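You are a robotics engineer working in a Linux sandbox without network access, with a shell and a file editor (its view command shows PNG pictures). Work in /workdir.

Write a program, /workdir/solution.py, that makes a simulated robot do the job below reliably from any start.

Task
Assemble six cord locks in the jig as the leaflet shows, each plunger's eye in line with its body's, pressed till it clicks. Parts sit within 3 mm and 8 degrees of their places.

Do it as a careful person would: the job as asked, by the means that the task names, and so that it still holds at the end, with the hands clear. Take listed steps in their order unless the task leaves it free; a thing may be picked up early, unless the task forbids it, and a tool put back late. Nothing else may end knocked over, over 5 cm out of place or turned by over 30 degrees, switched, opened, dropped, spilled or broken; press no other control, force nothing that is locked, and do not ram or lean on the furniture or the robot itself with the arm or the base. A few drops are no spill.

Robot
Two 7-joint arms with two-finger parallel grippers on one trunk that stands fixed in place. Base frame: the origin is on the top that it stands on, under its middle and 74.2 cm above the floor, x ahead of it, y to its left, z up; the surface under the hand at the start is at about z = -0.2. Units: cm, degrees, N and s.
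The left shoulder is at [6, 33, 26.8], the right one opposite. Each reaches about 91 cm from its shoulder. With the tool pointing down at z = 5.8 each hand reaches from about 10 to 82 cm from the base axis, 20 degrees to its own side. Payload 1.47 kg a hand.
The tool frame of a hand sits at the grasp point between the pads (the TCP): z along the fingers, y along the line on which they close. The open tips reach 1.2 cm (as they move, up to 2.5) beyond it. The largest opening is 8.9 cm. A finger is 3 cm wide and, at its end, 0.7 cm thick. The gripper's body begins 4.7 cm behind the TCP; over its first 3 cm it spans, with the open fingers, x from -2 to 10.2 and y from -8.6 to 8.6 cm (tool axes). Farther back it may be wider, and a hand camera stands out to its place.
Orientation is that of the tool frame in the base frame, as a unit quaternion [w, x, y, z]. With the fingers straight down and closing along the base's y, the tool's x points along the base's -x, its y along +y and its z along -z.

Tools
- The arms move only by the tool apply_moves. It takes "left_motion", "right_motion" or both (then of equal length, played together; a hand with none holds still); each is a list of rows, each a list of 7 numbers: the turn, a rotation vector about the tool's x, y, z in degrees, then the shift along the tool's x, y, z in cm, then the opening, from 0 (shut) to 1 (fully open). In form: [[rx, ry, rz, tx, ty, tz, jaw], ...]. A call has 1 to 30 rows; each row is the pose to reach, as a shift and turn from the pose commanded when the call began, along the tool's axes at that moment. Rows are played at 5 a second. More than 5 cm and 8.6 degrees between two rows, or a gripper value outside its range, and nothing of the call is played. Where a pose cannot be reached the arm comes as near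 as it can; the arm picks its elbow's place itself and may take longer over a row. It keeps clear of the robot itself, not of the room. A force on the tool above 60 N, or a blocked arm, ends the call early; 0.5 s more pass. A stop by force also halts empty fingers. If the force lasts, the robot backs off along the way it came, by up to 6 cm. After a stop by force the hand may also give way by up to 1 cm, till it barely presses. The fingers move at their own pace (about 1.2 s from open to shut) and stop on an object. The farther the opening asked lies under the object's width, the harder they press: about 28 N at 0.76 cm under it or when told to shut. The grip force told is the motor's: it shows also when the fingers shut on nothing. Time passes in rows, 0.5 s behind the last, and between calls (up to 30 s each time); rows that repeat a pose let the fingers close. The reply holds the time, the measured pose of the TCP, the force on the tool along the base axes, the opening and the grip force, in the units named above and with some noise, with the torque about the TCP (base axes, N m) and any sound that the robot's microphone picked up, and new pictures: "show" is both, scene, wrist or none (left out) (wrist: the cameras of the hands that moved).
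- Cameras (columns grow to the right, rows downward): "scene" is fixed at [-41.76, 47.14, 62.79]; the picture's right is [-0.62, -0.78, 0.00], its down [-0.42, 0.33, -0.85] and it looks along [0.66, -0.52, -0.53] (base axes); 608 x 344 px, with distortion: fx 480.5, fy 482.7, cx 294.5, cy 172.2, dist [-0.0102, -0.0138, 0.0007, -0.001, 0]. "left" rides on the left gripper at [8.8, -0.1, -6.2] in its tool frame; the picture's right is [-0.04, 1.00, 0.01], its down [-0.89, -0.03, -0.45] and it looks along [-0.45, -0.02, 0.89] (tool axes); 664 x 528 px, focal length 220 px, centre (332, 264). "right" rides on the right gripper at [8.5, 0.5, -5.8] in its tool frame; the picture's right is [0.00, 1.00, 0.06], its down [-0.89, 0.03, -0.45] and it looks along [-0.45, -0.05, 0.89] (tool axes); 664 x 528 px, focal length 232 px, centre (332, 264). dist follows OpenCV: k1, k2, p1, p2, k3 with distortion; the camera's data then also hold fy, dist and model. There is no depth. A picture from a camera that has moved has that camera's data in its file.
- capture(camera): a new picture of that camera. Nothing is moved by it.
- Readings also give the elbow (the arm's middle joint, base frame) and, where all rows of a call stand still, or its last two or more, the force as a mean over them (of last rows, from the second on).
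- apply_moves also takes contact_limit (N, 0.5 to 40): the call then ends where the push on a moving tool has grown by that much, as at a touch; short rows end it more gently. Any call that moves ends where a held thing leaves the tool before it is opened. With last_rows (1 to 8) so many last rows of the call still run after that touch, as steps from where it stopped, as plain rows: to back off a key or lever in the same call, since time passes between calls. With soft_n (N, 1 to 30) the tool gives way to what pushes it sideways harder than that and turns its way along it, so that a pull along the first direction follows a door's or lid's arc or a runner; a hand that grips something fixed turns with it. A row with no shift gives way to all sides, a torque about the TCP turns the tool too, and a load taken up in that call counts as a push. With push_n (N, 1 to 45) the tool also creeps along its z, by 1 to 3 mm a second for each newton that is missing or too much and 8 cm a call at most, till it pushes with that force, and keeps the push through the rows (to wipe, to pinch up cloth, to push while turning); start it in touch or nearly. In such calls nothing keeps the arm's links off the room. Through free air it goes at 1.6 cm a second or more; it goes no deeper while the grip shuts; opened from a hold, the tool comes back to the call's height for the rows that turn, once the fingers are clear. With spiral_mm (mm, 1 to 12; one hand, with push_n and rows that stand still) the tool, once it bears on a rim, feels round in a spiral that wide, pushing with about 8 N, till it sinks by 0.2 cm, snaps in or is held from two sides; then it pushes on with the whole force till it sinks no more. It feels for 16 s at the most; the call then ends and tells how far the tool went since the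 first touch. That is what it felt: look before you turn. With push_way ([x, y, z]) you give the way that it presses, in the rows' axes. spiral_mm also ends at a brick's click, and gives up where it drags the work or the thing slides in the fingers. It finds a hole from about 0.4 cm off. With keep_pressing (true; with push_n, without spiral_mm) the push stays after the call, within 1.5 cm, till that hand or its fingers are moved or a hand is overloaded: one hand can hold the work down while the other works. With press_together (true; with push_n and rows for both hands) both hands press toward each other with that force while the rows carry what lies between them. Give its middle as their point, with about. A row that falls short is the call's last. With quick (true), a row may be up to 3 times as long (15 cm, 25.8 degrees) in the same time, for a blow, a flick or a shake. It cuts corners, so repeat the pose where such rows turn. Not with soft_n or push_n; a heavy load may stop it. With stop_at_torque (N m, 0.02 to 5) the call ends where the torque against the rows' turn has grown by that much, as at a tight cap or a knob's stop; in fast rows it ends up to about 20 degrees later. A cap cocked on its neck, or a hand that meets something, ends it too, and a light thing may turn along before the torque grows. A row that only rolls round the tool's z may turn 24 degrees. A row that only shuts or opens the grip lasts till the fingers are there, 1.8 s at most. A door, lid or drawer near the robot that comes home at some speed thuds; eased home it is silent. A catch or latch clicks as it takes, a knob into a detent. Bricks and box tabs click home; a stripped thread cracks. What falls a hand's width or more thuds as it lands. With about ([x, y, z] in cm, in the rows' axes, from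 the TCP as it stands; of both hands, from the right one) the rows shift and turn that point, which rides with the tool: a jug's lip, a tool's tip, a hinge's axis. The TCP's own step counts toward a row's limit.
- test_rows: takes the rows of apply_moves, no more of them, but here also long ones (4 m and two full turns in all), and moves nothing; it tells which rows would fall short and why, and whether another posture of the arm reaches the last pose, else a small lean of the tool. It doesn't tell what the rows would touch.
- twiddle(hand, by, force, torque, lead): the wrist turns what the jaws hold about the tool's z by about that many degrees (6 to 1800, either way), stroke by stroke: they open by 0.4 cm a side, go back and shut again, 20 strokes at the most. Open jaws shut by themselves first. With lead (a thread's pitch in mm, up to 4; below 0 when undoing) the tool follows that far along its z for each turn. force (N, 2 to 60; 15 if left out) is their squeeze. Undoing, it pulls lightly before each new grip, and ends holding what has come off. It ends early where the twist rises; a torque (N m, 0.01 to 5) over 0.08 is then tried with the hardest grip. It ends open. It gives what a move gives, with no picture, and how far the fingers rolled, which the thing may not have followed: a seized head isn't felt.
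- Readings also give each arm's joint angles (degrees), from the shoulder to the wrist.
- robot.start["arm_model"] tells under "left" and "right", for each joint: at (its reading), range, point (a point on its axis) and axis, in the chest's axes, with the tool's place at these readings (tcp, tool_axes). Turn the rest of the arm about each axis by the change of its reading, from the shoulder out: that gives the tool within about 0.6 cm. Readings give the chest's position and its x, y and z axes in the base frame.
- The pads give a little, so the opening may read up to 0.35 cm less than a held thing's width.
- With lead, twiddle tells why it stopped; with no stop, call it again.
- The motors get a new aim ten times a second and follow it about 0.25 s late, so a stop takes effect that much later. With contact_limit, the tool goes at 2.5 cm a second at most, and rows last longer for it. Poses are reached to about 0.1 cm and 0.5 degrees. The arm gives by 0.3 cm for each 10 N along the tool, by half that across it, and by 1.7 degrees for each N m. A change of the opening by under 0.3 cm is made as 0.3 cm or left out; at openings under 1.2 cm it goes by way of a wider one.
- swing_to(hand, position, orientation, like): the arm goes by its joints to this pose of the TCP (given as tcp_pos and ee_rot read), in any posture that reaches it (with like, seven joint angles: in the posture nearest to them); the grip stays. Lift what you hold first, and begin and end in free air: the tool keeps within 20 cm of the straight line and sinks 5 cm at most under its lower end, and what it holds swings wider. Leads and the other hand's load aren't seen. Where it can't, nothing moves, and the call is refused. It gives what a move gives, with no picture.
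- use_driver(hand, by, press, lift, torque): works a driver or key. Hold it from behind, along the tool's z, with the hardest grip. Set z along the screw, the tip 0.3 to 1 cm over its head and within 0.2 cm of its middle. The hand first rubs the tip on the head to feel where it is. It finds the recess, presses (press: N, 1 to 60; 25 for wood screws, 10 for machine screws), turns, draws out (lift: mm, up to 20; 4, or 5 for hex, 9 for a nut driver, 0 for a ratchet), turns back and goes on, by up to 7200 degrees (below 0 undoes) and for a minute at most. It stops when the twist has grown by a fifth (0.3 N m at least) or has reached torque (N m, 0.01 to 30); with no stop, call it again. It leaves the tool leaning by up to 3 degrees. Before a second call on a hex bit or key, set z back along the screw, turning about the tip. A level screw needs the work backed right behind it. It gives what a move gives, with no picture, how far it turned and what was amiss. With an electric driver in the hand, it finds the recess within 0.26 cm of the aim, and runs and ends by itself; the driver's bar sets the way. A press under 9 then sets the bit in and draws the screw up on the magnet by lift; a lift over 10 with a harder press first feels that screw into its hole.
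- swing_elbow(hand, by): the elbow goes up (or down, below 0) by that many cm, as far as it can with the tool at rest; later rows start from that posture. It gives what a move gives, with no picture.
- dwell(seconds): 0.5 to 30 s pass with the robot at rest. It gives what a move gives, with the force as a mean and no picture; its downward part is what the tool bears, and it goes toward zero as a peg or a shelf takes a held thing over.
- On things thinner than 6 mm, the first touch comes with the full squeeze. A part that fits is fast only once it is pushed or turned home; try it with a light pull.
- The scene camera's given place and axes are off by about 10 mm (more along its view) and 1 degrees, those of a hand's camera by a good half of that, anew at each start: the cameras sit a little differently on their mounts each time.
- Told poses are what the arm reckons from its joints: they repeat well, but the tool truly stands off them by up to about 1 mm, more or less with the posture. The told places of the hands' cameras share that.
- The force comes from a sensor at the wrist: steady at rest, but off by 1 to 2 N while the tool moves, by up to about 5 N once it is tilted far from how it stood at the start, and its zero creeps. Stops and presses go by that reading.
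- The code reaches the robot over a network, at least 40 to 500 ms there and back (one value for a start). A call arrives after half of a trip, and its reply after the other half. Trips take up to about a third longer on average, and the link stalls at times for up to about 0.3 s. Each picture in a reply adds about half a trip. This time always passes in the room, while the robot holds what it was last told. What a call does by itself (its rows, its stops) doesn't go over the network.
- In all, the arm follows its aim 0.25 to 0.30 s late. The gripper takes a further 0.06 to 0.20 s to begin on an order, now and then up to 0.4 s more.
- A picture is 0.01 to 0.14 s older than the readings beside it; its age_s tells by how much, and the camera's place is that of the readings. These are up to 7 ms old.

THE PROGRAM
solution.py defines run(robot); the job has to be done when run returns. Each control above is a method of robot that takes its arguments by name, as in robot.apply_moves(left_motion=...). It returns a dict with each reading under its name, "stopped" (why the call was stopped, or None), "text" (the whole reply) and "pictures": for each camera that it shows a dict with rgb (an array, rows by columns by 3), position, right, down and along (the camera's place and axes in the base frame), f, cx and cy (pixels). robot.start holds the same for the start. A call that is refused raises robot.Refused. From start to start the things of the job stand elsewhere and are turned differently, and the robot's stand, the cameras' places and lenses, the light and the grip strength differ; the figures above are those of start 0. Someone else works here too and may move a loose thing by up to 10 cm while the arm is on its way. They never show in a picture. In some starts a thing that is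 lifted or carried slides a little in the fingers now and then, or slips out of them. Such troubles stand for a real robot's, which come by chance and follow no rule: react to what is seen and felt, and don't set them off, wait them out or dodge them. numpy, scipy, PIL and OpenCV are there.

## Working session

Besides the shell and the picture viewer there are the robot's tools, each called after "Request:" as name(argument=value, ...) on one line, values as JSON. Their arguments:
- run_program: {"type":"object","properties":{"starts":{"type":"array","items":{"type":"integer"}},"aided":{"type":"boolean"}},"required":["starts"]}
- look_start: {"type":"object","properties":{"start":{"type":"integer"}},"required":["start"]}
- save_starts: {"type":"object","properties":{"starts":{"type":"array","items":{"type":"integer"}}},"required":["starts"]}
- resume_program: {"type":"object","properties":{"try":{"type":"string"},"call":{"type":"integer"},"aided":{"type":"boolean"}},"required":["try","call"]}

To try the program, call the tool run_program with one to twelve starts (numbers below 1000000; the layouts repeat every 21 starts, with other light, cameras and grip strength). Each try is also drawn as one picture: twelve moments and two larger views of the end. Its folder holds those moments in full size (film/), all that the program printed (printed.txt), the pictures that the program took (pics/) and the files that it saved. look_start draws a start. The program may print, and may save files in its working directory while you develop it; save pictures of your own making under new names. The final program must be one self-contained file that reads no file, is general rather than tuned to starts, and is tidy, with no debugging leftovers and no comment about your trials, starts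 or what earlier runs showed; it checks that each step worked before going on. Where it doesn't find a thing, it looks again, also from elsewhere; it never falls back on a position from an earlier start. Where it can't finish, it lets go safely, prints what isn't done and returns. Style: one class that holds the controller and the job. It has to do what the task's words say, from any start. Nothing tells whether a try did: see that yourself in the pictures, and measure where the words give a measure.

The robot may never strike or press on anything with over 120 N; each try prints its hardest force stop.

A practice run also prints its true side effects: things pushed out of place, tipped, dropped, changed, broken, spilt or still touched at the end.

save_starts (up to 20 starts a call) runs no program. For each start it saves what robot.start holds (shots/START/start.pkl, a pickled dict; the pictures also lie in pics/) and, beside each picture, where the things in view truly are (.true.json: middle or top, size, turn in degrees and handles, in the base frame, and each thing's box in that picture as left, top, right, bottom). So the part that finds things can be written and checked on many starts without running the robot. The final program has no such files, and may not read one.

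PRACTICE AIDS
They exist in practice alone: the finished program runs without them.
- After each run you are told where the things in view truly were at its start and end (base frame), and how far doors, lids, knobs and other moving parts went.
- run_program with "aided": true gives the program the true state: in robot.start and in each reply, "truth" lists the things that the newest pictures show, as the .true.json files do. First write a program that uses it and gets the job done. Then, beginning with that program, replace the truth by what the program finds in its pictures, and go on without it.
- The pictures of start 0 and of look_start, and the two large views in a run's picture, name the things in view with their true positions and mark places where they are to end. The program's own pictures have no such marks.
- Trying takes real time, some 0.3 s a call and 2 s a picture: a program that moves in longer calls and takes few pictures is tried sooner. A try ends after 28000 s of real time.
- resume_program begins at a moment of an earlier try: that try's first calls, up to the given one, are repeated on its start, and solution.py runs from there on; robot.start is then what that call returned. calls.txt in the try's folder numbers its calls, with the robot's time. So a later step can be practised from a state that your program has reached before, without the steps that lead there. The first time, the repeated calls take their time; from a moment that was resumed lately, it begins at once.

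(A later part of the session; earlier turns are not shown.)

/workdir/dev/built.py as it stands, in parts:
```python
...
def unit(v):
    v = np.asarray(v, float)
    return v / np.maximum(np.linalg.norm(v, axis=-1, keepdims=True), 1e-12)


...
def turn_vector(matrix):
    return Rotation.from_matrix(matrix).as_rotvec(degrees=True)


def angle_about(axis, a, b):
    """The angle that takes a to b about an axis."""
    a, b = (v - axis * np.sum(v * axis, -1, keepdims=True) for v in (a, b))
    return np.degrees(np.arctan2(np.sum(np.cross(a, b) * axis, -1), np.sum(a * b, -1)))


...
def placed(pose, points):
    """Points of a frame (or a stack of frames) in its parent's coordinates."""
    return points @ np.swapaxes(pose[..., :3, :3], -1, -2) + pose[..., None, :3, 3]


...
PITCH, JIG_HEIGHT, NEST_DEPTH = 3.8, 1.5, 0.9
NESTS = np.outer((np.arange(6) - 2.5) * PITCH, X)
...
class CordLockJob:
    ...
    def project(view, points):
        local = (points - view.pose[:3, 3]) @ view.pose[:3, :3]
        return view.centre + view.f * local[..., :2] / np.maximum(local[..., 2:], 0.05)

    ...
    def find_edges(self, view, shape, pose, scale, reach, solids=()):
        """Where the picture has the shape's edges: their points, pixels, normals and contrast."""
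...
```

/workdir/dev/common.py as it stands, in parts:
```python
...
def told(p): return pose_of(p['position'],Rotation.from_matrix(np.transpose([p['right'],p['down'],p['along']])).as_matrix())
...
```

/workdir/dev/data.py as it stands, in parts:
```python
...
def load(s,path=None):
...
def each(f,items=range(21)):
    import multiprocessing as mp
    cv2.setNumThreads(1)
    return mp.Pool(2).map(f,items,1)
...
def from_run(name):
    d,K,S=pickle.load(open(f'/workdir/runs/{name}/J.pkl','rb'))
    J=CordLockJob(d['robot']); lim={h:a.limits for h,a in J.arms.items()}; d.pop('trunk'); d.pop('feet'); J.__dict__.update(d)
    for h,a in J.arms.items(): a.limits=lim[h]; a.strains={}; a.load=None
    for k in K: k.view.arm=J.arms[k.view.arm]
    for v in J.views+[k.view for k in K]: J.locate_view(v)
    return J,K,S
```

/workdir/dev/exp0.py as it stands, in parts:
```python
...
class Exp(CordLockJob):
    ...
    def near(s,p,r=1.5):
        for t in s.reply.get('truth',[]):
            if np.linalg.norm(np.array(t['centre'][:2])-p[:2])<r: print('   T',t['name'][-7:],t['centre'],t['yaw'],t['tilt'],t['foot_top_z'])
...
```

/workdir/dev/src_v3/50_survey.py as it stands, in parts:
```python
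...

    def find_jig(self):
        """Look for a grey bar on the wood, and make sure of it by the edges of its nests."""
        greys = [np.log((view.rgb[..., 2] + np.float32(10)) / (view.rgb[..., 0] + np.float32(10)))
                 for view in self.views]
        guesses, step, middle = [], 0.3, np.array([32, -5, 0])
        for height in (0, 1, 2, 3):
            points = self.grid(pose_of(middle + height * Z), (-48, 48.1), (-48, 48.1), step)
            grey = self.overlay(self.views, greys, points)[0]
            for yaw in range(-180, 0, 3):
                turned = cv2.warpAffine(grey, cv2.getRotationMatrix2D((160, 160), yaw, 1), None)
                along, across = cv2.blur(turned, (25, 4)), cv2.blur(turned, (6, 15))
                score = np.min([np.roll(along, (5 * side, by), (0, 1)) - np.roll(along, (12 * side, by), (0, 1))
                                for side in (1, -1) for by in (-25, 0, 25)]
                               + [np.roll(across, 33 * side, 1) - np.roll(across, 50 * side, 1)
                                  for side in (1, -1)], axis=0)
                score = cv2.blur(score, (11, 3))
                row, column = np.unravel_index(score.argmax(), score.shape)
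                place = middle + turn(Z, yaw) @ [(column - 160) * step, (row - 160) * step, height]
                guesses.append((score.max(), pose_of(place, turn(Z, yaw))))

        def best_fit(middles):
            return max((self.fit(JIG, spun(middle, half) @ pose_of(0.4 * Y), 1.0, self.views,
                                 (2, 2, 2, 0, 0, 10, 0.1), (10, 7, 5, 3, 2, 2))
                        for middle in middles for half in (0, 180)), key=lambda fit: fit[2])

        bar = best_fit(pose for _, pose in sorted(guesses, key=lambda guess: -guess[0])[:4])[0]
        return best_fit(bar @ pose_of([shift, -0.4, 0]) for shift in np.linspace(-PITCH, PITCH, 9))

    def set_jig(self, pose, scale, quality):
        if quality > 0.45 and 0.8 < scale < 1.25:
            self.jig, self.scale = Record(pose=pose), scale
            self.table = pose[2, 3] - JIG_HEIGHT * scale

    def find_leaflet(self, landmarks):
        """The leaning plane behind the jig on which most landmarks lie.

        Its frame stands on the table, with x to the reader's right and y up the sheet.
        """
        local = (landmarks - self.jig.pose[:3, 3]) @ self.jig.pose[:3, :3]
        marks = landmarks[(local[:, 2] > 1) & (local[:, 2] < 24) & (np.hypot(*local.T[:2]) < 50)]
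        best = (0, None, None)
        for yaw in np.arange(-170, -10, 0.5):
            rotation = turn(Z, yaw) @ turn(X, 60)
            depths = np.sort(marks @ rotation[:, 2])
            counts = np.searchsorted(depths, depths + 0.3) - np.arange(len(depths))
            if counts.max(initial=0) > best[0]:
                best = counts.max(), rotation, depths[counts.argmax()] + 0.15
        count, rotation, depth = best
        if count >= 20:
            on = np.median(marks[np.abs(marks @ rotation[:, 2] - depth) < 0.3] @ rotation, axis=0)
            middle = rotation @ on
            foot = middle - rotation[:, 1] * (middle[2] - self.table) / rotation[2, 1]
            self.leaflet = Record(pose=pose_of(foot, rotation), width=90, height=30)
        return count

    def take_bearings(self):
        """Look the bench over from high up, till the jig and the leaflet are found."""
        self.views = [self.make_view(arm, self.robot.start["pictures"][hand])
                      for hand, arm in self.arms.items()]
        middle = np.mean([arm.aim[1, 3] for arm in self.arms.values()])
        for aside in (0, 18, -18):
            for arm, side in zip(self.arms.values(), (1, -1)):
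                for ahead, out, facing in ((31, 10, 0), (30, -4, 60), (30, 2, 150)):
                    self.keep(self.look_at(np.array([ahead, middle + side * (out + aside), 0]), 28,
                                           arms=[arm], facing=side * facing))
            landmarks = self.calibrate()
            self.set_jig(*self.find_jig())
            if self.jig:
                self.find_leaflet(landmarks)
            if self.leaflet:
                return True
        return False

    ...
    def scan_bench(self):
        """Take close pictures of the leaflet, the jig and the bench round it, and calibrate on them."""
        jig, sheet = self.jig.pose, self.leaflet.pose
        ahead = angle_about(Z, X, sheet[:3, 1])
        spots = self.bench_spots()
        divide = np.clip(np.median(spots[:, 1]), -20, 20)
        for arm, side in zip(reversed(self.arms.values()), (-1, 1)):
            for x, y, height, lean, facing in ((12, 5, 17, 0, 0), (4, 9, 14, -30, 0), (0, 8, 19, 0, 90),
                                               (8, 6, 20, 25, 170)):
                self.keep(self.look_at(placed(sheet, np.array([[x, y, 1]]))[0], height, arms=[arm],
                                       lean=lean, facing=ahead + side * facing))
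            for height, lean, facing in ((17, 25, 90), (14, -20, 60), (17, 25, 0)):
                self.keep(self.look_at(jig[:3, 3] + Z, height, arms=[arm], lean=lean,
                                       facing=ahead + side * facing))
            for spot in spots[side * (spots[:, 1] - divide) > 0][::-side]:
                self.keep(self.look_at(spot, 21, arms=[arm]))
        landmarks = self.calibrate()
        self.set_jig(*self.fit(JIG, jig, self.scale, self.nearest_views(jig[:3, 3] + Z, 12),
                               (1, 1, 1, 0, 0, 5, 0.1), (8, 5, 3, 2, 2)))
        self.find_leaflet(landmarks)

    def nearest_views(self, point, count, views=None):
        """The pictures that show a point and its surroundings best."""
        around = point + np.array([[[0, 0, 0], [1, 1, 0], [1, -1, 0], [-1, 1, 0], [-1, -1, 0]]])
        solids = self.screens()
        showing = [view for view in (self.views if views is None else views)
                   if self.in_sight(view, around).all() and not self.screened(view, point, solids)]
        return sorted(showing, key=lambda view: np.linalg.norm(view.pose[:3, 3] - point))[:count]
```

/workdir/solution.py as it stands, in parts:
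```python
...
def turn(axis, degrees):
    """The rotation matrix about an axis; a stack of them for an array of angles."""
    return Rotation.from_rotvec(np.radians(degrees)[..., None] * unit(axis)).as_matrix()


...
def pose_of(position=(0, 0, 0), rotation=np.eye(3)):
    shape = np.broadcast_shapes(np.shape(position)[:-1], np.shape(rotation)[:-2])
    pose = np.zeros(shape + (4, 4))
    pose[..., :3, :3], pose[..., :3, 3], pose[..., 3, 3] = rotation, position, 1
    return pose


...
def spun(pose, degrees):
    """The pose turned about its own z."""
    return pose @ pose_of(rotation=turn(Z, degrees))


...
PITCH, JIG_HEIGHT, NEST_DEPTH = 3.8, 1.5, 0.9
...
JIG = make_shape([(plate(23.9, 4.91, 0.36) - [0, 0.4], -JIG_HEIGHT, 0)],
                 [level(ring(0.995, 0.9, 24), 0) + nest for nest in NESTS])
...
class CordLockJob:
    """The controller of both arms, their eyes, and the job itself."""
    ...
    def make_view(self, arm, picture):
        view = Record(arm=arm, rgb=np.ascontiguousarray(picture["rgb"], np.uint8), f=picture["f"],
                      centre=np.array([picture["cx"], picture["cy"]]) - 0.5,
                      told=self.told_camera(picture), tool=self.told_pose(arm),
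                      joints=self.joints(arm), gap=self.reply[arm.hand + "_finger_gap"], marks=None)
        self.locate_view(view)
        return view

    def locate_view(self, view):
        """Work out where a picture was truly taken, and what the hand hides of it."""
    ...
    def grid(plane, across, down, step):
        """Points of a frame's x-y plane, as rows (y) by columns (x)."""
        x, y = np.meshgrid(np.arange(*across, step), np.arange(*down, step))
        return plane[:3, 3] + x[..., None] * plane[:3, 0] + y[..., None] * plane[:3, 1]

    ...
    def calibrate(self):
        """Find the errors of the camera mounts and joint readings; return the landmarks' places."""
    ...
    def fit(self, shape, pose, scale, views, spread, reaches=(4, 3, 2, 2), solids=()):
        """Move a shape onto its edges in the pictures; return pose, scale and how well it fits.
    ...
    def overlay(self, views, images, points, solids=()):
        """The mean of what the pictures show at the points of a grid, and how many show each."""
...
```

```bash
cd /workdir && cp dev/final_v4.py solution.py && cat runs/053_start55667/log.txt && cat > dev/bear.py <<'E'
exec(open('/workdir/dev/data.py').read())
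import json
def bearings(name):
    """the first eight pictures of a run, calibrated"""
    f=f'/workdir/dev/cache/bear_{name}.pkl'
    if os.path.exists(f'/workdir/runs/{name}/J.pkl'):
        J0=from_run(name)[0]; J=CordLockJob(J0.robot); J.views=J0.views[:8]
        for v in J.views: v.arm=J.arms[v.arm.hand]; v.marks=None; J.locate_view(v)
        J.known=J0.jig.pose if J0.nests else None
    else:
        J=CordLockJob(Record(start=pickle.load(open('/workdir/shots/0/start.pkl','rb')))); J.known=None
        for p in sorted(glob.glob(f'/workdir/runs/{name}/pics/*t.png'))[:8]:
            pic=json.load(open(p[:-3]+'json')); pic['rgb']=cv2.imread(p)[...,::-1]
            a=J.arms[p[:-4].split('_')[-1]]; v=J.make_view(a,pic); v.tool=v.told@np.linalg.inv(a.mount); J.views.append(v)
    if not os.path.exists(f):
        L=J.calibrate(); pickle.dump((L,[(a.errors,a.mount) for a in J.arms.values()]),open(f,'wb'))
    L,E=pickle.load(open(f,'rb'))
    for a,(e,m) in zip(J.arms.values(),E): a.errors,a.mount=e,m
    for v in J.views: J.locate_view(v)
    return J,L
RUNS=[os.path.basename(r) for r in sorted(glob.glob('/workdir/runs/*')) if os.path.basename(r)[:3] in ('025','032','034','039','041','043','044','045','048','049','052','053')]
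E
cat > dev/t68.py <<'E'
exec(open('/workdir/dev/bear.py').read())
def guesses(self):
        greys = [np.log((view.rgb[..., 2] + np.float32(10)) / (view.rgb[..., 0] + np.float32(10)))
                 for view in self.views]
        guesses, step, middle = [], 0.3, np.array([32, -5, 0])
        for height in (0, 1, 2, 3):
            points = self.grid(pose_of(middle + height * Z), (-48, 48.1), (-48, 48.1), step)
            grey = self.overlay(self.views, greys, points)[0]
            for yaw in range(-180, 0, 3):
                turned = cv2.warpAffine(grey, cv2.getRotationMatrix2D((160, 160), yaw, 1), None)
                along, across = cv2.blur(turned, (25, 4)), cv2.blur(turned, (6, 15))
                score = np.min([np.roll(along, (5 * side, by), (0, 1)) - np.roll(along, (12 * side, by), (0, 1))
                                for side in (1, -1) for by in (-25, 0, 25)]
                               + [np.roll(across, 33 * side, 1) - np.roll(across, 50 * side, 1)
                                  for side in (1, -1)], axis=0)
                score = cv2.blur(score, (11, 3))
                for row, column in np.argwhere((score == ndimage.maximum_filter(score, 41)) & (score > 0.01)):
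                    place = middle + turn(Z, yaw) @ [(column - 160) * step, (row - 160) * step, height]
                    guesses.append((score[row,column], pose_of(place, turn(Z, yaw))))
        return sorted(guesses,key=lambda g:-g[0])
def one(name):
    J,L=bearings(name); G=guesses(J); out=f'{name:15s} L{int(name.split("start")[1])%21:2d}'
    for k in range(3):
        if not G: break
        s,p=G[0]; near=[g for g in G if np.linalg.norm((g[1]-p)[:2,3])<8]; G=[g for g in G if np.linalg.norm((g[1]-p)[:2,3])>=8]
        def best_fit(middles):
            return max((J.fit(JIG, spun(middle, half) @ pose_of(0.4 * Y), 1.0, J.views,(2, 2, 2, 0, 0, 10, 0.1), (10, 7, 5, 3, 2, 2)) for middle in middles for half in (0, 180)), key=lambda fit: fit[2])
        f=best_fit(g[1] for g in near[:2])
        f2=best_fit(f[0] @ pose_of([shift, -0.4, 0]) for shift in np.linspace(-PITCH, PITCH, 5)) if s>0.08 else f
        out+=f' | s{s:.2f} ({p[0,3]:.0f},{p[1,3]:.0f},{p[2,3]:.0f}) q{f[2]:.2f}>{f2[2]:.2f} x{f2[1]:.2f}'
    print(out,flush=True)
each(one,[r for r in RUNS if r[:3] in ('048','049','052','053') or int(r.split('start')[1])%21==17][::-1])
E
timeout 560 python3 dev/t68.py
```

```text
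[[ 0.25 -0.97  0.   36.52]
 [ 0.97  0.25  0.   36.07]
 [ 0.    0.    1.    0.89]
 [ 0.    0.    0.    1.  ]] 1.0585856719690583
052_start63007  L 7 | s0.33 (26,-0,1) q0.68>0.68 x0.95 | s0.09 (9,-33,3) q0.18>0.20 x0.94 | s0.07 (48,-48,1) q0.25>0.25 x0.90
053_start55667  L17 | s0.18 (37,33,3) q0.46>0.48 x1.06 | s0.17 (25,-8,3) q0.70>0.70 x1.04 | s0.09 (46,32,3) q0.21>0.21 x1.04
052_start61956  L 6 | s0.48 (19,6,1) q0.51>0.60 x1.04 | s0.07 (29,-14,0) q0.14>0.14 x0.98 | s0.06 (23,-5,0) q0.12>0.12 x0.94
052_start60905  L 5 | s0.25 (27,-5,3) q0.54>0.68 x1.03 | s0.10 (25,35,2) q0.47>0.56 x1.07 | s0.06 (27,5,0) q0.12>0.12 x0.99
052_start59853  L 3 | s0.40 (27,6,1) q0.78>0.78 x0.97 | s0.14 (23,43,2) q0.43>0.44 x1.01 | s0.11 (24,-53,3) q0.18>0.18 x0.97
052_start58802  L 2 | s0.29 (30,-0,1) q0.73>0.72 x0.98 | s0.07 (80,31,1) q0.20>0.20 x0.92 | s0.06 (30,8,1) q0.16>0.16 x0.98
052_start57751  L 1 | s0.25 (28,0,3) q0.77>0.77 x1.02 | s0.07 (10,-50,0) q0.21>0.21 x1.09 | s0.07 (20,38,3) q0.44>0.44 x0.98
052_start56700  L 0 | s0.33 (24,11,2) q0.60>0.60 x0.98 | s0.08 (23,-43,3) q0.14>0.14 x0.98 | s0.07 (-5,2,1) q0.18>0.18 x0.92
052_start55667  L17 | s0.17 (25,-8,3) q0.72>0.72 x1.04 | s0.15 (36,32,2) q0.41>0.43 x1.05 | s0.09 (46,32,3) q0.21>0.22 x1.10
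052_start54604  L 4 | s0.31 (29,-27,1) q0.48>0.48 x0.93 | s0.12 (30,13,3) q0.32>0.35 x1.12 | s0.09 (18,19,0) q0.55>0.57 x0.97
052_start53562  L12 | s0.39 (23,-4,2) q0.42>0.65 x1.01 | s0.11 (39,34,3) q0.34>0.38 x1.03 | s0.11 (32,-50,3) q0.11>0.13 x0.97
052_start52514  L14 | s0.33 (32,-19,3) q0.71>0.71 x1.00 | s0.16 (-10,-6,3) q0.32>0.34 x0.88 | s0.12 (34,-28,3) q0.17>0.23 x0.99
049_start51049  L19 | s0.19 (29,8,3) q0.71>0.71 x1.07 | s0.08 (29,-2,3) q0.16>0.19 x1.00 | s0.05 (8,-34,3) q0.19>0.19 x0.93
049_start49998  L18 | s0.36 (25,4,1) q0.61>0.61 x0.95 | s0.07 (54,-47,0) q0.23>0.23 x1.10 | s0.06 (-18,3,3) q0.21>0.21 x1.27
049_start47893  L13 | s0.23 (23,9,3) q0.65>0.65 x1.06 | s0.07 (32,-9,3) q0.34>0.34 x0.91 | s0.05 (-13,-9,0) q0.17>0.17 x1.06
049_start48944  L14 | s0.22 (33,-19,3) q0.73>0.73 x1.00 | s0.08 (34,-27,3) q0.15>0.20 x0.99 | s0.08 (23,14,3) q0.47>0.47 x1.08
049_start46841  L11 | s0.33 (28,-2,0) q0.58>0.58 x0.98 | s0.06 (31,36,1) q0.24>0.24 x1.02 | s0.06 (24,-50,1) q0.14>0.14 x1.02
049_start45790  L10 | s0.25 (25,8,3) q0.61>0.61 x1.04 | s0.07 (71,46,0) q0.26>0.26 x0.92 | s0.07 (21,-42,3) q0.14>0.14 x1.05
049_start43686  L 6 | s0.52 (19,6,2) q0.66>0.66 x1.03 | s0.07 (29,-14,1) q0.15>0.15 x1.00 | s0.06 (21,-52,0) q0.21>0.21 x0.80
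049_start44738  L 8 | s0.26 (28,4,3) q0.62>0.62 x1.07 | s0.08 (-12,-26,0) q0.14>0.22 x0.85 | s0.06 (5,-44,0) q0.16>0.16 x0.93
049_start42632  L 2 | s0.33 (30,-0,0) q0.75>0.75 x0.97 | s0.08 (22,36,3) q0.46>0.48 x0.93 | s0.08 (30,9,0) q0.14>0.14 x0.98
048_start41583  L 3 | s0.44 (27,6,1) q0.71>0.71 x0.97 | s0.17 (24,43,3) q0.48>0.48 x1.03 | s0.14 (24,-53,3) q0.18>0.17 x0.93
048_start40550  L20 | s0.35 (26,9,0) q0.65>0.65 x0.93 | s0.08 (17,-48,2) q0.29>0.29 x0.99 | s0.06 (-3,1,3) q0.15>0.15 x1.02
048_start39497  L17 | s0.37 (26,-7,3) q0.66>0.66 x1.04 | s0.32 (37,33,2) q0.50>0.50 x1.07 | s0.18 (46,31,3) q0.32>0.31 x1.10
048_start38446  L16 | s0.40 (23,5,2) q0.63>0.63 x0.99 | s0.18 (26,44,3) q0.56>0.56 x0.96 | s0.14 (-13,-27,2) q0.20>0.24 x0.98
048_start37395  L15 | s0.38 (41,-32,0) q0.76>0.76 x0.93 | s0.33 (13,2,0) q0.41>0.42 x0.96 | s0.14 (22,8,2) q0.29>0.30 x1.11
048_start36342  L12 | s0.33 (23,-2,1) q0.64>0.64 x1.01 | s0.08 (27,-51,2) q0.09>0.09 x0.99 | s0.07 (39,34,3) q0.18>0.18 x1.05
048_start35289  L 9 | s0.30 (23,9,3) q0.68>0.68 x1.08 | s0.07 (2,-0,3) q0.13>0.13 x0.91 | s0.07 (28,-47,1) q0.15>0.15 x1.02
048_start34237  L 7 | s0.35 (26,-0,1) q0.72>0.72 x0.95 | s0.09 (49,-47,1) q0.16>0.16 x0.95 | s0.08 (18,-50,1) q0.18>0.33 x0.98
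048_start33185  L 5 | s0.36 (28,-5,3) q0.66>0.67 x1.03 | s0.25 (26,35,3) q0.53>0.49 x1.03 | s0.09 (28,4,0) q0.14>0.17 x0.96
048_start32134  L 4 | s0.47 (29,-27,1) q0.69>0.69 x0.95 | s0.26 (19,18,1) q0.45>0.47 x1.03 | s0.09 (29,13,3) q0.22>0.31 x1.10
048_start31081  L 1 | s0.24 (29,1,0) q0.77>0.77 x1.02 | s0.07 (22,36,3) q0.50>0.50 x1.00 | s0.07 (9,-34,3) q0.16>0.16 x0.90
048_start30030  L 0 | s0.39 (24,11,1) q0.67>0.67 x0.98 | s0.10 (-3,-2,3) q0.20>0.22 x0.84 | s0.08 (21,-42,3) q0.21>0.31 x1.06
041_start11567  L17 | s0.19 (25,-7,3) q0.56>0.56 x1.04 | s0.11 (36,31,3) q0.35>0.40 x1.00 | s0.09 (46,31,3) q0.29>0.31 x1.09
039_start38     L17 | s0.33 (26,-7,3) q0.63>0.63 x1.04 | s0.24 (37,33,3) q0.43>0.43 x0.97 | s0.12 (46,31,3) q0.30>0.36 x1.15
```

```bash
cd /workdir && python3 - <<'E'
s=open('dev/t68.py').read()
s=s[:s.index('def one')]+'''
def rims(J,pose,scale):
    miss=[];idx=[];con=[]
    for v in J.views:
        e=J.find_edges(v,JIG,pose,scale,3)
        m=np.sum((J.project(v,placed(pose,e.points*scale))-e.pixels)*e.normals,1)
        d=np.linalg.norm(e.points[:,None]-NESTS,axis=2)
        k=d.min(1)<1.1
        miss+=list(m[k]);idx+=list(d.argmin(1)[k]);con+=list(e.contrast[k])
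    miss,idx,con=map(np.array,(miss,idx,con))
    q=con*np.exp(-(miss/0.8)**2)
    return np.array([q[idx==i].sum()/((idx==i).sum()+10) for i in range(6)])
def alike(J,pose,scale):
    """how alike the six nests look"""
    pts=placed(pose,scale*J.grid(np.eye(4),(-3*PITCH,3*PITCH-.01),(-1.1,1.11),PITCH/32))
    g,n=J.overlay(J.views,[np.log(v.rgb.mean(2,dtype='f4')+10) for v in J.views if 1],pts)
    t=np.array(np.hsplit(g,6)).reshape(6,-1); t=t-t.mean(1,keepdims=True)
    c=unit(t)@unit(t).T
    return (c.sum(1)-1)/5,g
def one(name):
    J,L=bearings(name); G=guesses(J); out=f'{name:15s} L{int(name.split("start")[1])%21:2d}'; res=[]
    for k in range(3):
        if not G: break
        s,p=G[0]; near=[g for g in G if np.linalg.norm((g[1]-p)[:2,3])<15]; G=[g for g in G if np.linalg.norm((g[1]-p)[:2,3])>=15]
        def best_fit(middles):
            return max((J.fit(JIG, spun(middle, half) @ pose_of(0.4 * Y), 1.0, J.views,(2, 2, 2, 0, 0, 10, 0.1), (10, 7, 5, 3, 2, 2)) for middle in middles for half in (0, 180)), key=lambda fit: fit[2])
        f=best_fit(g[1] for g in near[:4])
        f2=best_fit(f[0] @ pose_of([shift, -0.4, 0]) for shift in np.linspace(-PITCH, PITCH, 9)) if f[2]>0.28 else f
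        res.append((s,f2))
        if f2[2]>0.35:
            r=rims(J,*f2[:2]); a=alike(J,*f2[:2])[0]
            out+=f' | s{s:.2f} ({p[0,3]:.0f},{p[1,3]:.0f}) q{f2[2]:.2f} r{r.mean():.2f}/{r.min():.2f} a{a.mean():.2f}/{a.min():.2f}'
    pickle.dump(res,open(f'/workdir/dev/cache/jigc_{name}.pkl','wb'))
    print(out,flush=True)
if __name__=='__main__': each(one,RUNS[::-1])
'''
open('dev/t69.py','w').write(s)
E
python3 dev/t69.py > /tmp/t69.txt 2>&1; cat /tmp/t69.txt
```

```text
Still running in the background as job /tmp/bash_jobs.1000/c71e659fa103 (pid 13099).
```

```bash
cd /workdir && sed 's/_start/_/; s/  */ /g' /tmp/t69.txt
```

```text
052_63007 L 7 | s0.33 (26,-0) q0.68 r0.70/0.66 a0.97/0.96
053_55667 L17 | s0.18 (37,33) q0.48 r0.10/0.08 a0.25/0.07 | s0.17 (25,-8) q0.70 r0.73/0.68 a0.95/0.93
052_61956 L 6 | s0.48 (19,6) q0.60 r0.56/0.48 a0.95/0.91
052_60905 L 5 | s0.25 (27,-5) q0.68 r0.53/0.39 a0.96/0.95 | s0.10 (25,35) q0.56 r0.20/0.08 a0.06/-0.09
052_59853 L 3 | s0.40 (27,6) q0.78 r0.67/0.65 a0.96/0.94 | s0.14 (23,43) q0.44 r0.20/0.16 a0.08/-0.01
052_58802 L 2 | s0.29 (30,-0) q0.72 r0.64/0.58 a0.95/0.92
052_57751 L 1 | s0.25 (28,0) q0.78 r0.67/0.57 a0.95/0.93 | s0.07 (20,38) q0.52 r0.15/0.10 a0.22/0.03
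052_56700 L 0 | s0.33 (24,11) q0.60 r0.58/0.47 a0.96/0.95
052_55667 L17 | s0.17 (25,-8) q0.72 r0.74/0.64 a0.95/0.94 | s0.15 (36,32) q0.43 r0.15/0.05 a0.29/0.10
052_54604 L 4 | s0.31 (29,-27) q0.48 r0.42/0.38 a0.87/0.81
052_53562 L12 | s0.39 (23,-4) q0.65 r0.54/0.49 a0.90/0.83 | s0.11 (39,34) q0.39 r0.06/0.03 a0.30/-0.07
052_52514 L14 | s0.33 (32,-19) q0.71 r0.65/0.56 a0.94/0.91 | s0.11 (32,25) q0.50 r0.18/0.13 a0.25/0.05
049_51049 L19 | s0.19 (29,8) q0.71 r0.61/0.56 a0.97/0.93
049_49998 L18 | s0.36 (25,4) q0.61 r0.54/0.47 a0.96/0.94
049_48944 L14 | s0.22 (33,-19) q0.73 r0.69/0.59 a0.95/0.92 | s0.08 (23,14) q0.48 r0.17/0.13 a0.15/0.03
049_47893 L13 | s0.23 (23,9) q0.65 r0.66/0.54 a0.92/0.88 | s0.07 (32,-9) q0.48 r0.17/0.12 a0.33/0.12
049_46841 L11 | s0.33 (28,-2) q0.58 r0.55/0.47 a0.92/0.87
049_45790 L10 | s0.25 (25,8) q0.61 r0.59/0.55 a0.94/0.91
049_44738 L 8 | s0.26 (28,4) q0.62 r0.54/0.46 a0.91/0.87
049_43686 L 6 | s0.52 (19,6) q0.66 r0.57/0.47 a0.91/0.84
049_42632 L 2 | s0.33 (30,-0) q0.75 r0.63/0.54 a0.97/0.96 | s0.08 (22,36) q0.48 r0.26/0.20 a0.11/0.03
048_41583 L 3 | s0.44 (27,6) q0.71 r0.55/0.47 a0.96/0.94 | s0.17 (24,43) q0.50 r0.17/0.10 a0.11/0.03
048_40550 L20 | s0.35 (26,9) q0.65 r0.62/0.52 a0.97/0.94
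048_39497 L17 | s0.37 (26,-7) q0.66 r0.62/0.60 a0.95/0.93 | s0.32 (37,33) q0.51 r0.17/0.13 a0.20/0.15
048_38446 L16 | s0.40 (23,5) q0.63 r0.53/0.47 a0.96/0.93 | s0.18 (26,44) q0.56 r0.20/0.08 a0.17/-0.03
048_37395 L15 | s0.38 (41,-32) q0.76 r0.73/0.70 a0.96/0.93 | s0.33 (13,2) q0.44 r0.14/0.11 a0.20/0.10
048_36342 L12 | s0.33 (23,-2) q0.64 r0.59/0.48 a0.93/0.87
048_34237 L 7 | s0.35 (26,-0) q0.72 r0.71/0.66 a0.97/0.96
048_35289 L 9 | s0.30 (23,9) q0.68 r0.69/0.58 a0.89/0.87
048_33185 L 5 | s0.36 (28,-5) q0.67 r0.56/0.47 a0.90/0.82 | s0.25 (26,35) q0.49 r0.19/0.14 a0.31/0.22
048_32134 L 4 | s0.47 (29,-27) q0.69 r0.56/0.53 a0.96/0.95 | s0.26 (19,18) q0.48 r0.14/0.07 a0.33/0.10
048_31081 L 1 | s0.24 (29,1) q0.77 r0.69/0.67 a0.95/0.92 | s0.07 (22,36) q0.51 r0.20/0.13 a0.20/0.12
048_30030 L 0 | s0.39 (24,11) q0.67 r0.65/0.56 a0.94/0.92
045_26263 L13 | s0.44 (24,10) q0.68 r0.68/0.58 a0.97/0.96
045_25212 L12 | s0.32 (23,-4) q0.68 r0.56/0.51 a0.89/0.79
045_23119 L19 | s0.30 (29,7) q0.61 r0.48/0.43 a0.97/0.95
045_24153 L 3 | s0.46 (27,6) q0.71 r0.60/0.52 a0.96/0.95 | s0.22 (23,41) q0.44 r0.15/0.09 a0.22/0.17
045_22068 L18 | s0.43 (25,4) q0.70 r0.64/0.59 a0.96/0.93
045_21014 L14 | s0.29 (33,-19) q0.65 r0.63/0.53 a0.94/0.90 | s0.12 (22,15) q0.50 r0.21/0.13 a0.21/0.10
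045_19961 L11 | s0.40 (28,-2) q0.60 r0.54/0.45 a0.95/0.93 | s0.09 (31,36) q0.59 r0.11/0.00 a-0.11/-0.20
045_18910 L10 | s0.29 (26,9) q0.55 r0.46/0.37 a0.92/0.88
045_17858 L 8 | s0.56 (27,3) q0.65 r0.49/0.41 a0.94/0.92
045_16806 L 6 | s0.35 (19,6) q0.64 r0.51/0.46 a0.93/0.89
045_15754 L 4 | s0.46 (29,-27) q0.76 r0.61/0.57 a0.94/0.92 | s0.15 (18,20) q0.61 r0.24/0.10 a0.09/0.05
045_14702 L 2 | s0.35 (30,-0) q0.68 r0.55/0.50 a0.96/0.96 | s0.12 (22,35) q0.53 r0.28/0.14 a0.15/0.07
044_62 L20 | s0.40 (25,9) q0.67 r0.62/0.55 a0.97/0.95
044_55 L13 | s0.26 (23,10) q0.69 r0.70/0.57 a0.94/0.92
044_48 L 6 | s0.32 (19,6) q0.66 r0.55/0.49 a0.87/0.81
044_50 L 8 | s0.37 (28,4) q0.65 r0.60/0.53 a0.93/0.89 | s0.08 (24,44) q0.52 r0.20/0.10 a0.12/0.04
044_43 L 1 | s0.35 (28,0) q0.74 r0.65/0.59 a0.96/0.94
044_45 L 3 | s0.37 (27,6) q0.71 r0.62/0.57 a0.95/0.94 | s0.13 (23,43) q0.44 r0.14/0.11 a0.27/0.18
043_7362 L12 | s0.32 (23,-5) q0.60 r0.54/0.47 a0.91/0.82
043_57 L15 | s0.35 (41,-32) q0.69 r0.68/0.66 a0.97/0.95 | s0.24 (12,3) q0.49 r0.16/0.07 a0.14/0.05
043_50 L 8 | s0.37 (28,4) q0.65 r0.61/0.54 a0.93/0.90 | s0.08 (24,44) q0.52 r0.21/0.12 a0.13/-0.05
043_47 L 5 | s0.31 (28,-5) q0.67 r0.49/0.44 a0.96/0.94 | s0.09 (25,35) q0.49 r0.19/0.11 a0.11/-0.10
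043_43 L 1 | s0.35 (28,0) q0.77 r0.70/0.59 a0.96/0.94
043_3153 L 3 | s0.59 (27,6) q0.79 r0.69/0.66 a0.95/0.92 | s0.23 (24,41) q0.46 r0.21/0.14 a0.22/0.08
041_9465 L15 | s0.38 (42,-33) q0.76 r0.72/0.68 a0.96/0.93 | s0.24 (13,2) q0.51 r0.19/0.06 a0.20/0.10
041_8413 L13 | s0.16 (22,10) q0.63 r0.62/0.50 a0.92/0.89
041_7362 L12 | s0.32 (23,-5) q0.63 r0.56/0.49 a0.92/0.85
041_6309 L 9 | s0.33 (24,9) q0.69 r0.72/0.62 a0.94/0.92
041_5257 L 7 | s0.51 (26,-0) q0.68 r0.67/0.62 a0.97/0.96
041_4205 L 5 | s0.32 (28,-5) q0.67 r0.57/0.53 a0.94/0.91
041_3153 L 3 | s0.59 (27,6) q0.75 r0.63/0.60 a0.95/0.92 | s0.25 (24,41) q0.45 r0.18/0.15 a0.26/0.14
041_2101 L 1 | s0.21 (29,0) q0.71 r0.64/0.56 a0.94/0.91
041_11567 L17 | s0.19 (25,-7) q0.56 r0.54/0.45 a0.94/0.93 | s0.11 (36,31) q0.40 r0.21/0.16 a0.29/0.19
041_12620 L20 | s0.34 (25,9) q0.64 r0.59/0.55 a0.96/0.93
041_1050 L 0 | s0.38 (24,11) q0.72 r0.69/0.60 a0.97/0.96
041_10516 L16 | s0.35 (23,6) q0.56 r0.55/0.50 a0.97/0.95 | s0.16 (26,39) q0.58 r0.24/0.08 a0.17/0.00
039_40 L19 | s0.21 (29,7) q0.73 r0.58/0.50 a0.95/0.93
039_39 L18 | s0.38 (25,4) q0.58 r0.55/0.43 a0.97/0.95 | s0.07 (21,44) q0.47 r0.23/0.19 a0.09/-0.01
039_38 L17 | s0.33 (26,-7) q0.63 r0.65/0.60 a0.96/0.93 | s0.24 (37,33) q0.44 r0.19/0.13 a0.23/0.04
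039_36 L15 | s0.44 (41,-32) q0.82 r0.78/0.75 a0.96/0.95 | s0.34 (13,2) q0.40 r0.11/0.07 a0.25/0.08 | s0.08 (36,33) q0.38 r0.06/0.00 a-0.03/-0.20
039_35 L14 | s0.39 (33,-20) q0.62 r0.58/0.55 a0.96/0.94 | s0.11 (23,14) q0.42 r0.20/0.15 a0.13/-0.00
039_32 L11 | s0.35 (28,-3) q0.58 r0.52/0.49 a0.96/0.95
039_31 L10 | s0.35 (25,9) q0.67 r0.63/0.47 a0.89/0.84
039_30 L 9 | s0.33 (24,8) q0.67 r0.68/0.53 a0.91/0.87 | s0.09 (37,-10) q0.46 r0.20/0.15 a0.72/0.57
039_29 L 8 | s0.29 (27,4) q0.66 r0.58/0.54 a0.93/0.89
039_27 L 6 | s0.40 (19,6) q0.72 r0.67/0.52 a0.94/0.92
034_41 L20 | s0.52 (26,9) q0.67 r0.62/0.59 a0.97/0.96
034_37 L16 | s0.38 (24,5) q0.60 r0.47/0.36 a0.91/0.84 | s0.16 (26,44) q0.55 r0.20/0.08 a0.14/0.04
034_26 L 5 | s0.50 (28,-5) q0.67 r0.53/0.49 a0.94/0.93 | s0.35 (26,35) q0.53 r0.19/0.15 a0.22/0.09
034_25 L 4 | s0.38 (29,-27) q0.79 r0.65/0.61 a0.96/0.95 | s0.27 (19,17) q0.47 r0.23/0.20 a0.25/0.10
034_23 L 2 | s0.51 (30,-0) q0.75 r0.62/0.57 a0.97/0.96 | s0.23 (22,35) q0.50 r0.23/0.10 a0.19/0.11
034_22 L 1 | s0.20 (29,0) q0.67 r0.57/0.54 a0.96/0.93
034_21 L 0 | s0.38 (24,11) q0.62 r0.54/0.40 a0.94/0.92
034_12 L12 | s0.42 (23,-2) q0.71 r0.64/0.57 a0.92/0.84
032_7 L 7 | s0.40 (26,-0) q0.74 r0.72/0.66 a0.96/0.94 | s0.06 (38,-19) q0.47 r0.10/0.08 a0.62/0.30
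032_3 L 3 | s0.42 (27,6) q0.69 r0.54/0.50 a0.96/0.95 | s0.17 (23,43) q0.44 r0.19/0.12 a0.13/0.07
032_20 L20 | s0.49 (26,9) q0.72 r0.68/0.64 a0.96/0.94
032_16 L16 | s0.36 (24,5) q0.63 r0.62/0.53 a0.96/0.95 | s0.14 (26,44) q0.58 r0.21/0.13 a0.19/0.02
032_13 L13 | s0.25 (23,10) q0.55 r0.54/0.42 a0.96/0.94
032_12 L12 | s0.42 (23,-2) q0.70 r0.61/0.56 a0.92/0.84
025_9 L 9 | s0.25 (24,9) q0.58 r0.54/0.51 a0.94/0.92
025_5 L 5 | s0.37 (27,-4) q0.72 r0.62/0.59 a0.94/0.91 | s0.27 (26,35) q0.44 r0.13/0.09 a0.22/0.16
025_3 L 3 | s0.43 (27,6) q0.69 r0.56/0.54 a0.97/0.95 | s0.21 (23,40) q0.43 r0.17/0.14 a0.24/0.17
025_20 L20 | s0.49 (26,9) q0.70 r0.67/0.62 a0.96/0.94
025_16 L16 | s0.35 (24,5) q0.61 r0.57/0.50 a0.96/0.94 | s0.15 (26,44) q0.57 r0.22/0.14 a0.17/-0.05
025_12 L12 | s0.42 (23,-2) q0.70 r0.62/0.56 a0.92/0.86
```

```bash
cd /workdir && cp -r src dev/src_v4 && python3 - <<'E'
s=open('src/50_survey.py').read()
a=s.index('    def find_jig(self):'); b=s.index('    def find_leaflet')
s=s[:a]+'''    def grey_bars(self):
        """Guesses at where a grey bar of the jig's size lies on the wood, the likeliest first."""
        greys = [np.log((view.rgb[..., 2] + np.float32(10)) / (view.rgb[..., 0] + np.float32(10)))
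                 for view in self.views]
        guesses, step, middle = [], 0.3, np.array([32, -5, 0])
        for height in (0, 1, 2, 3):
            points = self.grid(pose_of(middle + height * Z), (-48, 48.1), (-48, 48.1), step)
            grey = self.overlay(self.views, greys, points)[0]
            for yaw in range(-180, 0, 3):
                turned = cv2.warpAffine(grey, cv2.getRotationMatrix2D((160, 160), yaw, 1), None)
                along, across = cv2.blur(turned, (25, 4)), cv2.blur(turned, (6, 15))
                score = np.min([np.roll(along, (5 * side, by), (0, 1)) - np.roll(along, (12 * side, by), (0, 1))
                                for side in (1, -1) for by in (-25, 0, 25)]
                               + [np.roll(across, 33 * side, 1) - np.roll(across, 50 * side, 1)
                                  for side in (1, -1)], axis=0)
                score = cv2.blur(score, (11, 3))
                for row, column in np.argwhere((score == ndimage.maximum_filter(score, 41)) & (score > 0.01)):
                    place = middle + turn(Z, yaw) @ [(column - 160) * step, (row - 160) * step, height]
                    guesses.append((score[row, column], pose_of(place, turn(Z, yaw))))
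        return [pose for _, pose in sorted(guesses, key=lambda guess: -guess[0])]

    def fit_jig(self, middles, views):
        """The best fit of the jig, either way round, from guesses at the middle of its top."""
        return max((self.fit(JIG, spun(middle, half) @ pose_of(0.4 * Y), self.scale, views,
                             (2, 2, 2, 0, 0, 10, 0.1), (10, 7, 5, 3, 2, 2))
                    for middle in middles for half in (0, 180)), key=lambda fit: fit[2])

    def nest_likeness(self, pose, scale):
        """How much the oddest of the six nests looks like the others: near 1 on the jig, not on a tray."""
        points = self.grid(np.eye(4), (-3 * PITCH, 2.99 * PITCH), (-1.1, 1.11), PITCH / 32)
        greys = [np.log(view.rgb.mean(2, dtype=np.float32) + 10) for view in self.views]
        nests = np.reshape(np.hsplit(self.overlay(self.views, greys, placed(pose, scale * points))[0], 6), (6, -1))
        nests = unit(nests - nests.mean(1, keepdims=True))
        return (np.sum(nests @ nests.T, 1).min() - 1) / 5

    def accept_jig(self, pose, scale, quality):
        """Take a fit for the jig if its edges, its size and its nests all bear it out."""
        if quality > 0.35 and 0.8 < scale < 1.25 and self.nest_likeness(pose, scale) > 0.7:
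            self.jig, self.scale = Record(pose=pose), scale
            self.table = pose[2, 3] - JIG_HEIGHT * scale

    def find_jig(self):
        """Try the likeliest grey bars in turn, till one proves to be the jig."""
        guesses = self.grey_bars()
        for _ in range(4):
            if self.jig or not guesses:
                return
            apart = [np.linalg.norm((pose - guesses[0])[:2, 3]) > 15 for pose in guesses]
            bar = self.fit_jig([pose for pose, far in zip(guesses, apart) if not far][:4], self.views)[0]
            slid = [bar @ pose_of([shift, -0.4, 0]) for shift in np.linspace(-PITCH, PITCH, 9)]
            self.accept_jig(*self.fit_jig(slid, self.views))
            guesses = list(itertools.compress(guesses, apart))

'''+s[b:]
s=s.replace("self.set_jig(*self.find_jig())","self.find_jig()")
s=s.replace('''        self.set_jig(*self.fit(JIG, jig, self.scale, self.nearest_views(jig[:3, 3] + Z, 12),
                               (1, 1, 1, 0, 0, 5, 0.1), (8, 5, 3, 2, 2)))
''','''        self.accept_jig(*self.fit_jig([jig @ pose_of(-0.4 * Y)], self.nearest_views(jig[:3, 3] + Z, 12)))
''')
open('src/50_survey.py','w').write(s)
E
grep -n "set_jig" src/*.py
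cat > dev/t70.py <<'E'
exec(open('/workdir/dev/bear.py').read())
def halves(J,views):
    m=J.jig.pose@pose_of(-0.4*Y)
    return [J.fit(JIG, spun(m, half) @ pose_of(0.4 * Y), J.scale, views,(2, 2, 2, 0, 0, 10, 0.1), (10, 7, 5, 3, 2, 2))[2] for half in (0,180)]
def one(name):
    J,L=bearings(name); J.find_jig(); out=f'{name.replace("start","")} L{int(name.split("start")[1])%21}'
    if not J.jig: return print(out,'NO JIG',flush=True)
    n=J.find_leaflet(L); rel=np.linalg.inv(J.jig.pose)@J.leaflet.pose
    out+=f' ({J.jig.pose[0,3]:.0f},{J.jig.pose[1,3]:.0f}) y{angle_about(Z,X,J.jig.pose[:3,0]):.0f} h%.2f/%.2f'%tuple(halves(J,J.views))+f' lf{n}'
    if J.known is not None:
        J=from_run(name)[0]; old,sc=J.jig.pose,J.scale; V=J.nearest_views(old[:3, 3] + Z, 12)
        f=J.fit_jig([old @ pose_of(-0.4 * Y)], V); d=np.linalg.inv(old)@f[0]
        out+=f' | d{np.linalg.norm(d[:3,3]):.3f} {np.linalg.norm(turn_vector(d[:3,:3])):.2f} a{J.nest_likeness(*f[:2]):.2f} h%.2f/%.2f'%tuple(halves(J,V))
    print(out,flush=True)
each(one,RUNS[::-1])
E
timeout 575 python3 dev/t70.py > /tmp/t70.txt 2>&1; sort -k2,2 /tmp/t70.txt
```

```text
034_21 L0 (24,12) y-85 h0.62/0.42 lf297 | d0.000 0.00 a0.98 h0.75/0.51
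041_1050 L0 (24,12) y-85 h0.72/0.49 lf246
048_30030 L0 (24,12) y-85 h0.67/0.45 lf272
052_56700 L0 (24,12) y-85 h0.60/0.43 lf228
034_22 L1 (29,2) y-82 h0.67/0.46 lf172 | d0.000 0.00 a0.96 h0.79/0.51
041_2101 L1 (29,1) y-82 h0.71/0.46 lf243
043_43 L1 (29,2) y-82 h0.77/0.48 lf313 | d0.000 0.00 a0.97 h0.75/0.49
044_43 L1 (29,2) y-81 h0.74/0.48 lf337 | d0.000 0.00 a0.97 h0.77/0.50
048_31081 L1 (29,1) y-82 h0.77/0.51 lf216
052_57751 L1 (29,2) y-82 h0.77/0.49 lf212
039_31 L10 (25,10) y-88 h0.67/0.48 lf466 | d0.000 0.00 a0.94 h0.77/0.51
045_18910 L10 (25,10) y-88 h0.55/0.42 lf257
049_45790 L10 (25,10) y-88 h0.61/0.44 lf155
039_32 L11 (28,-2) y-101 h0.58/0.42 lf190 | d0.000 0.00 a0.98 h0.78/0.53
045_19961 L11 (28,-2) y-101 h0.60/0.41 lf274
049_46841 L11 (28,-2) y-101 h0.58/0.41 lf144
025_12 L12 (23,-2) y-102 h0.69/0.50 lf284 | d0.000 0.00 a0.93 h0.82/0.53
032_12 L12 (23,-2) y-102 h0.70/0.51 lf229 | d0.000 0.00 a0.92 h0.79/0.52
034_12 L12 (23,-2) y-102 h0.71/0.51 lf233 | d0.000 0.00 a0.93 h0.80/0.52
041_7362 L12 (23,-2) y-102 h0.63/0.46 lf300
043_7362 L12 (23,-2) y-102 h0.60/0.43 lf306 | d0.000 0.00 a0.90 h0.76/0.49
045_25212 L12 (23,-2) y-102 h0.68/0.51 lf282
048_36342 L12 (23,-2) y-102 h0.63/0.46 lf495
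052_53562 L12 (23,-2) y-102 h0.65/0.51 lf145
032_13 L13 (23,10) y-90 h0.56/0.39 lf228 | d0.000 0.00 a0.97 h0.76/0.50
041_8413 L13 (23,10) y-90 h0.63/0.46 lf283
044_55 L13 (23,10) y-91 h0.69/0.50 lf271 | d0.000 0.00 a0.97 h0.79/0.52
045_26263 L13 (23,10) y-90 h0.68/0.49 lf275
049_47893 L13 (23,10) y-90 h0.65/0.46 lf285
039_35 L14 (33,-19) y-76 h0.62/0.44 lf108 | d0.000 0.00 a0.98 h0.74/0.49
045_21014 L14 (33,-19) y-75 h0.65/0.43 lf199
049_48944 L14 (33,-19) y-75 h0.73/0.48 lf208
052_52514 L14 (33,-19) y-75 h0.71/0.49 lf126
039_36 L15 (41,-32) y-55 h0.82/0.56 lf105 | d0.000 0.00 a0.98 h0.84/0.56
041_9465 L15 (41,-32) y-55 h0.76/0.53 lf145
043_57 L15 (41,-32) y-55 h0.69/0.49 lf124 | d0.000 0.00 a0.98 h0.79/0.52
048_37395 L15 (41,-32) y-54 h0.76/0.50 lf165
025_16 L16 (24,6) y-95 h0.61/0.45 lf348 | d0.000 0.00 a0.98 h0.75/0.51
032_16 L16 (24,6) y-95 h0.63/0.44 lf329 | d0.000 0.00 a0.97 h0.73/0.50
034_37 L16 (24,6) y-95 h0.59/0.44 lf301 | d0.000 0.00 a0.96 h0.77/0.51
041_10516 L16 (24,6) y-95 h0.56/0.40 lf316
048_38446 L16 (24,6) y-95 h0.63/0.46 lf508
039_38 L17 (26,-7) y-105 h0.63/0.42 lf181 | d0.000 0.00 a0.97 h0.74/0.46
041_11567 L17 (26,-7) y-105 h0.56/0.39 lf182
048_39497 L17 (26,-7) y-105 h0.66/0.46 lf241
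052_55667 L17 (26,-7) y-105 h0.72/0.48 lf423
053_55667 L17 (26,-7) y-105 h0.70/0.46 lf406
039_39 L18 (25,4) y-91 h0.58/0.39 lf321 | d0.000 0.00 a0.98 h0.75/0.48
045_22068 L18 (26,4) y-91 h0.70/0.49 lf252
049_49998 L18 (25,4) y-90 h0.61/0.45 lf137
039_40 L19 (29,9) y-83 h0.73/0.49 lf144 | d0.000 0.00 a0.98 h0.81/0.53
045_23119 L19 (29,9) y-82 h0.61/0.47 lf116
049_51049 L19 (29,9) y-82 h0.71/0.48 lf157
034_23 L2 (30,0) y-82 h0.75/0.54 lf109 | d0.000 0.00 a0.98 h0.79/0.53
045_14702 L2 (30,1) y-82 h0.68/0.51 lf150
049_42632 L2 (30,0) y-82 h0.75/0.53 lf118
052_58802 L2 (30,1) y-82 h0.73/0.49 lf231
025_20 L20 (26,9) y-93 h0.70/0.46 lf198 | d0.000 0.00 a0.96 h0.77/0.49
032_20 L20 (26,9) y-94 h0.72/0.49 lf183 | d0.000 0.00 a0.95 h0.78/0.50
034_41 L20 (26,9) y-94 h0.67/0.47 lf214 | d0.000 0.00 a0.96 h0.77/0.51
041_12620 L20 (26,9) y-93 h0.64/0.44 lf296
044_62 L20 (26,9) y-93 h0.67/0.46 lf276 | d0.000 0.00 a0.96 h0.74/0.50
048_40550 L20 (26,9) y-93 h0.65/0.46 lf289
025_3 L3 (27,7) y-87 h0.69/0.51 lf208 | d0.000 0.00 a0.98 h0.75/0.50
032_3 L3 (27,7) y-87 h0.69/0.53 lf218 | d0.000 0.00 a0.98 h0.76/0.50
041_3153 L3 (27,7) y-87 h0.75/0.53 lf214
043_3153 L3 (27,7) y-87 h0.79/0.54 lf237 | d0.000 0.00 a0.98 h0.80/0.52
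044_45 L3 (27,7) y-87 h0.71/0.49 lf253 | d0.000 0.00 a0.97 h0.77/0.50
045_24153 L3 (27,7) y-87 h0.69/0.51 lf307
048_41583 L3 (27,7) y-87 h0.71/0.53 lf247
052_59853 L3 (27,7) y-87 h0.78/0.56 lf192
034_25 L4 (30,-27) y-82 h0.79/0.56 lf129 | d0.000 0.00 a0.97 h0.80/0.52
045_15754 L4 (30,-27) y-82 h0.76/0.56 lf139
048_32134 L4 (30,-27) y-81 h0.69/0.49 lf105
052_54604 L4 (30,-27) y-82 h0.48/0.38 lf65
025_5 L5 (28,-3) y-88 h0.72/0.50 lf256 | d0.000 0.00 a0.98 h0.76/0.49
034_26 L5 (28,-3) y-89 h0.67/0.49 lf121 | d0.004 0.01 a0.97 h0.79/0.52
041_4205 L5 (28,-3) y-89 h0.68/0.48 lf148
043_47 L5 (28,-3) y-89 h0.67/0.50 lf277 | d0.000 0.00 a0.96 h0.74/0.48
048_33185 L5 (28,-3) y-89 h0.67/0.48 lf235
052_60905 L5 (28,-3) y-88 h0.68/0.52 lf176
039_27 L6 (18,7) y-78 h0.72/0.54 lf255 | d0.000 0.00 a0.97 h0.79/0.53
044_48 L6 (18,7) y-78 h0.66/0.50 lf315 | d0.000 0.00 a0.97 h0.80/0.54
045_16806 L6 (18,7) y-77 h0.64/0.51 lf218
049_43686 L6 (18,7) y-78 h0.66/0.51 lf309
052_61956 L6 (18,7) y-78 h0.60/0.44 lf342
032_7 L7 (26,-0) y-85 h0.74/0.51 lf251 | d0.000 0.00 a0.98 h0.80/0.54
041_5257 L7 (27,-0) y-85 h0.68/0.48 lf342
048_34237 L7 (26,-0) y-85 h0.72/0.50 lf261
052_63007 L7 (26,-0) y-85 h0.68/0.45 lf289
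039_29 L8 (27,5) y-94 h0.66/0.47 lf199 | d0.000 0.00 a0.96 h0.80/0.51
043_50 L8 (27,5) y-94 h0.65/0.43 lf471 | d0.000 0.00 a0.97 h0.77/0.48
044_50 L8 (28,5) y-94 h0.65/0.43 lf460 | d0.000 0.00 a0.97 h0.74/0.46
045_17858 L8 (27,5) y-94 h0.65/0.49 lf149
049_44738 L8 (27,5) y-94 h0.62/0.45 lf248
025_9 L9 (23,9) y-79 h0.58/0.45 lf178 | d0.000 0.00 a0.98 h0.72/0.50
039_30 L9 (23,9) y-79 h0.67/0.47 lf327 | d0.000 0.00 a0.97 h0.79/0.50
041_6309 L9 (23,9) y-79 h0.69/0.45 lf284
048_35289 L9 (23,9) y-79 h0.68/0.46 lf281
```

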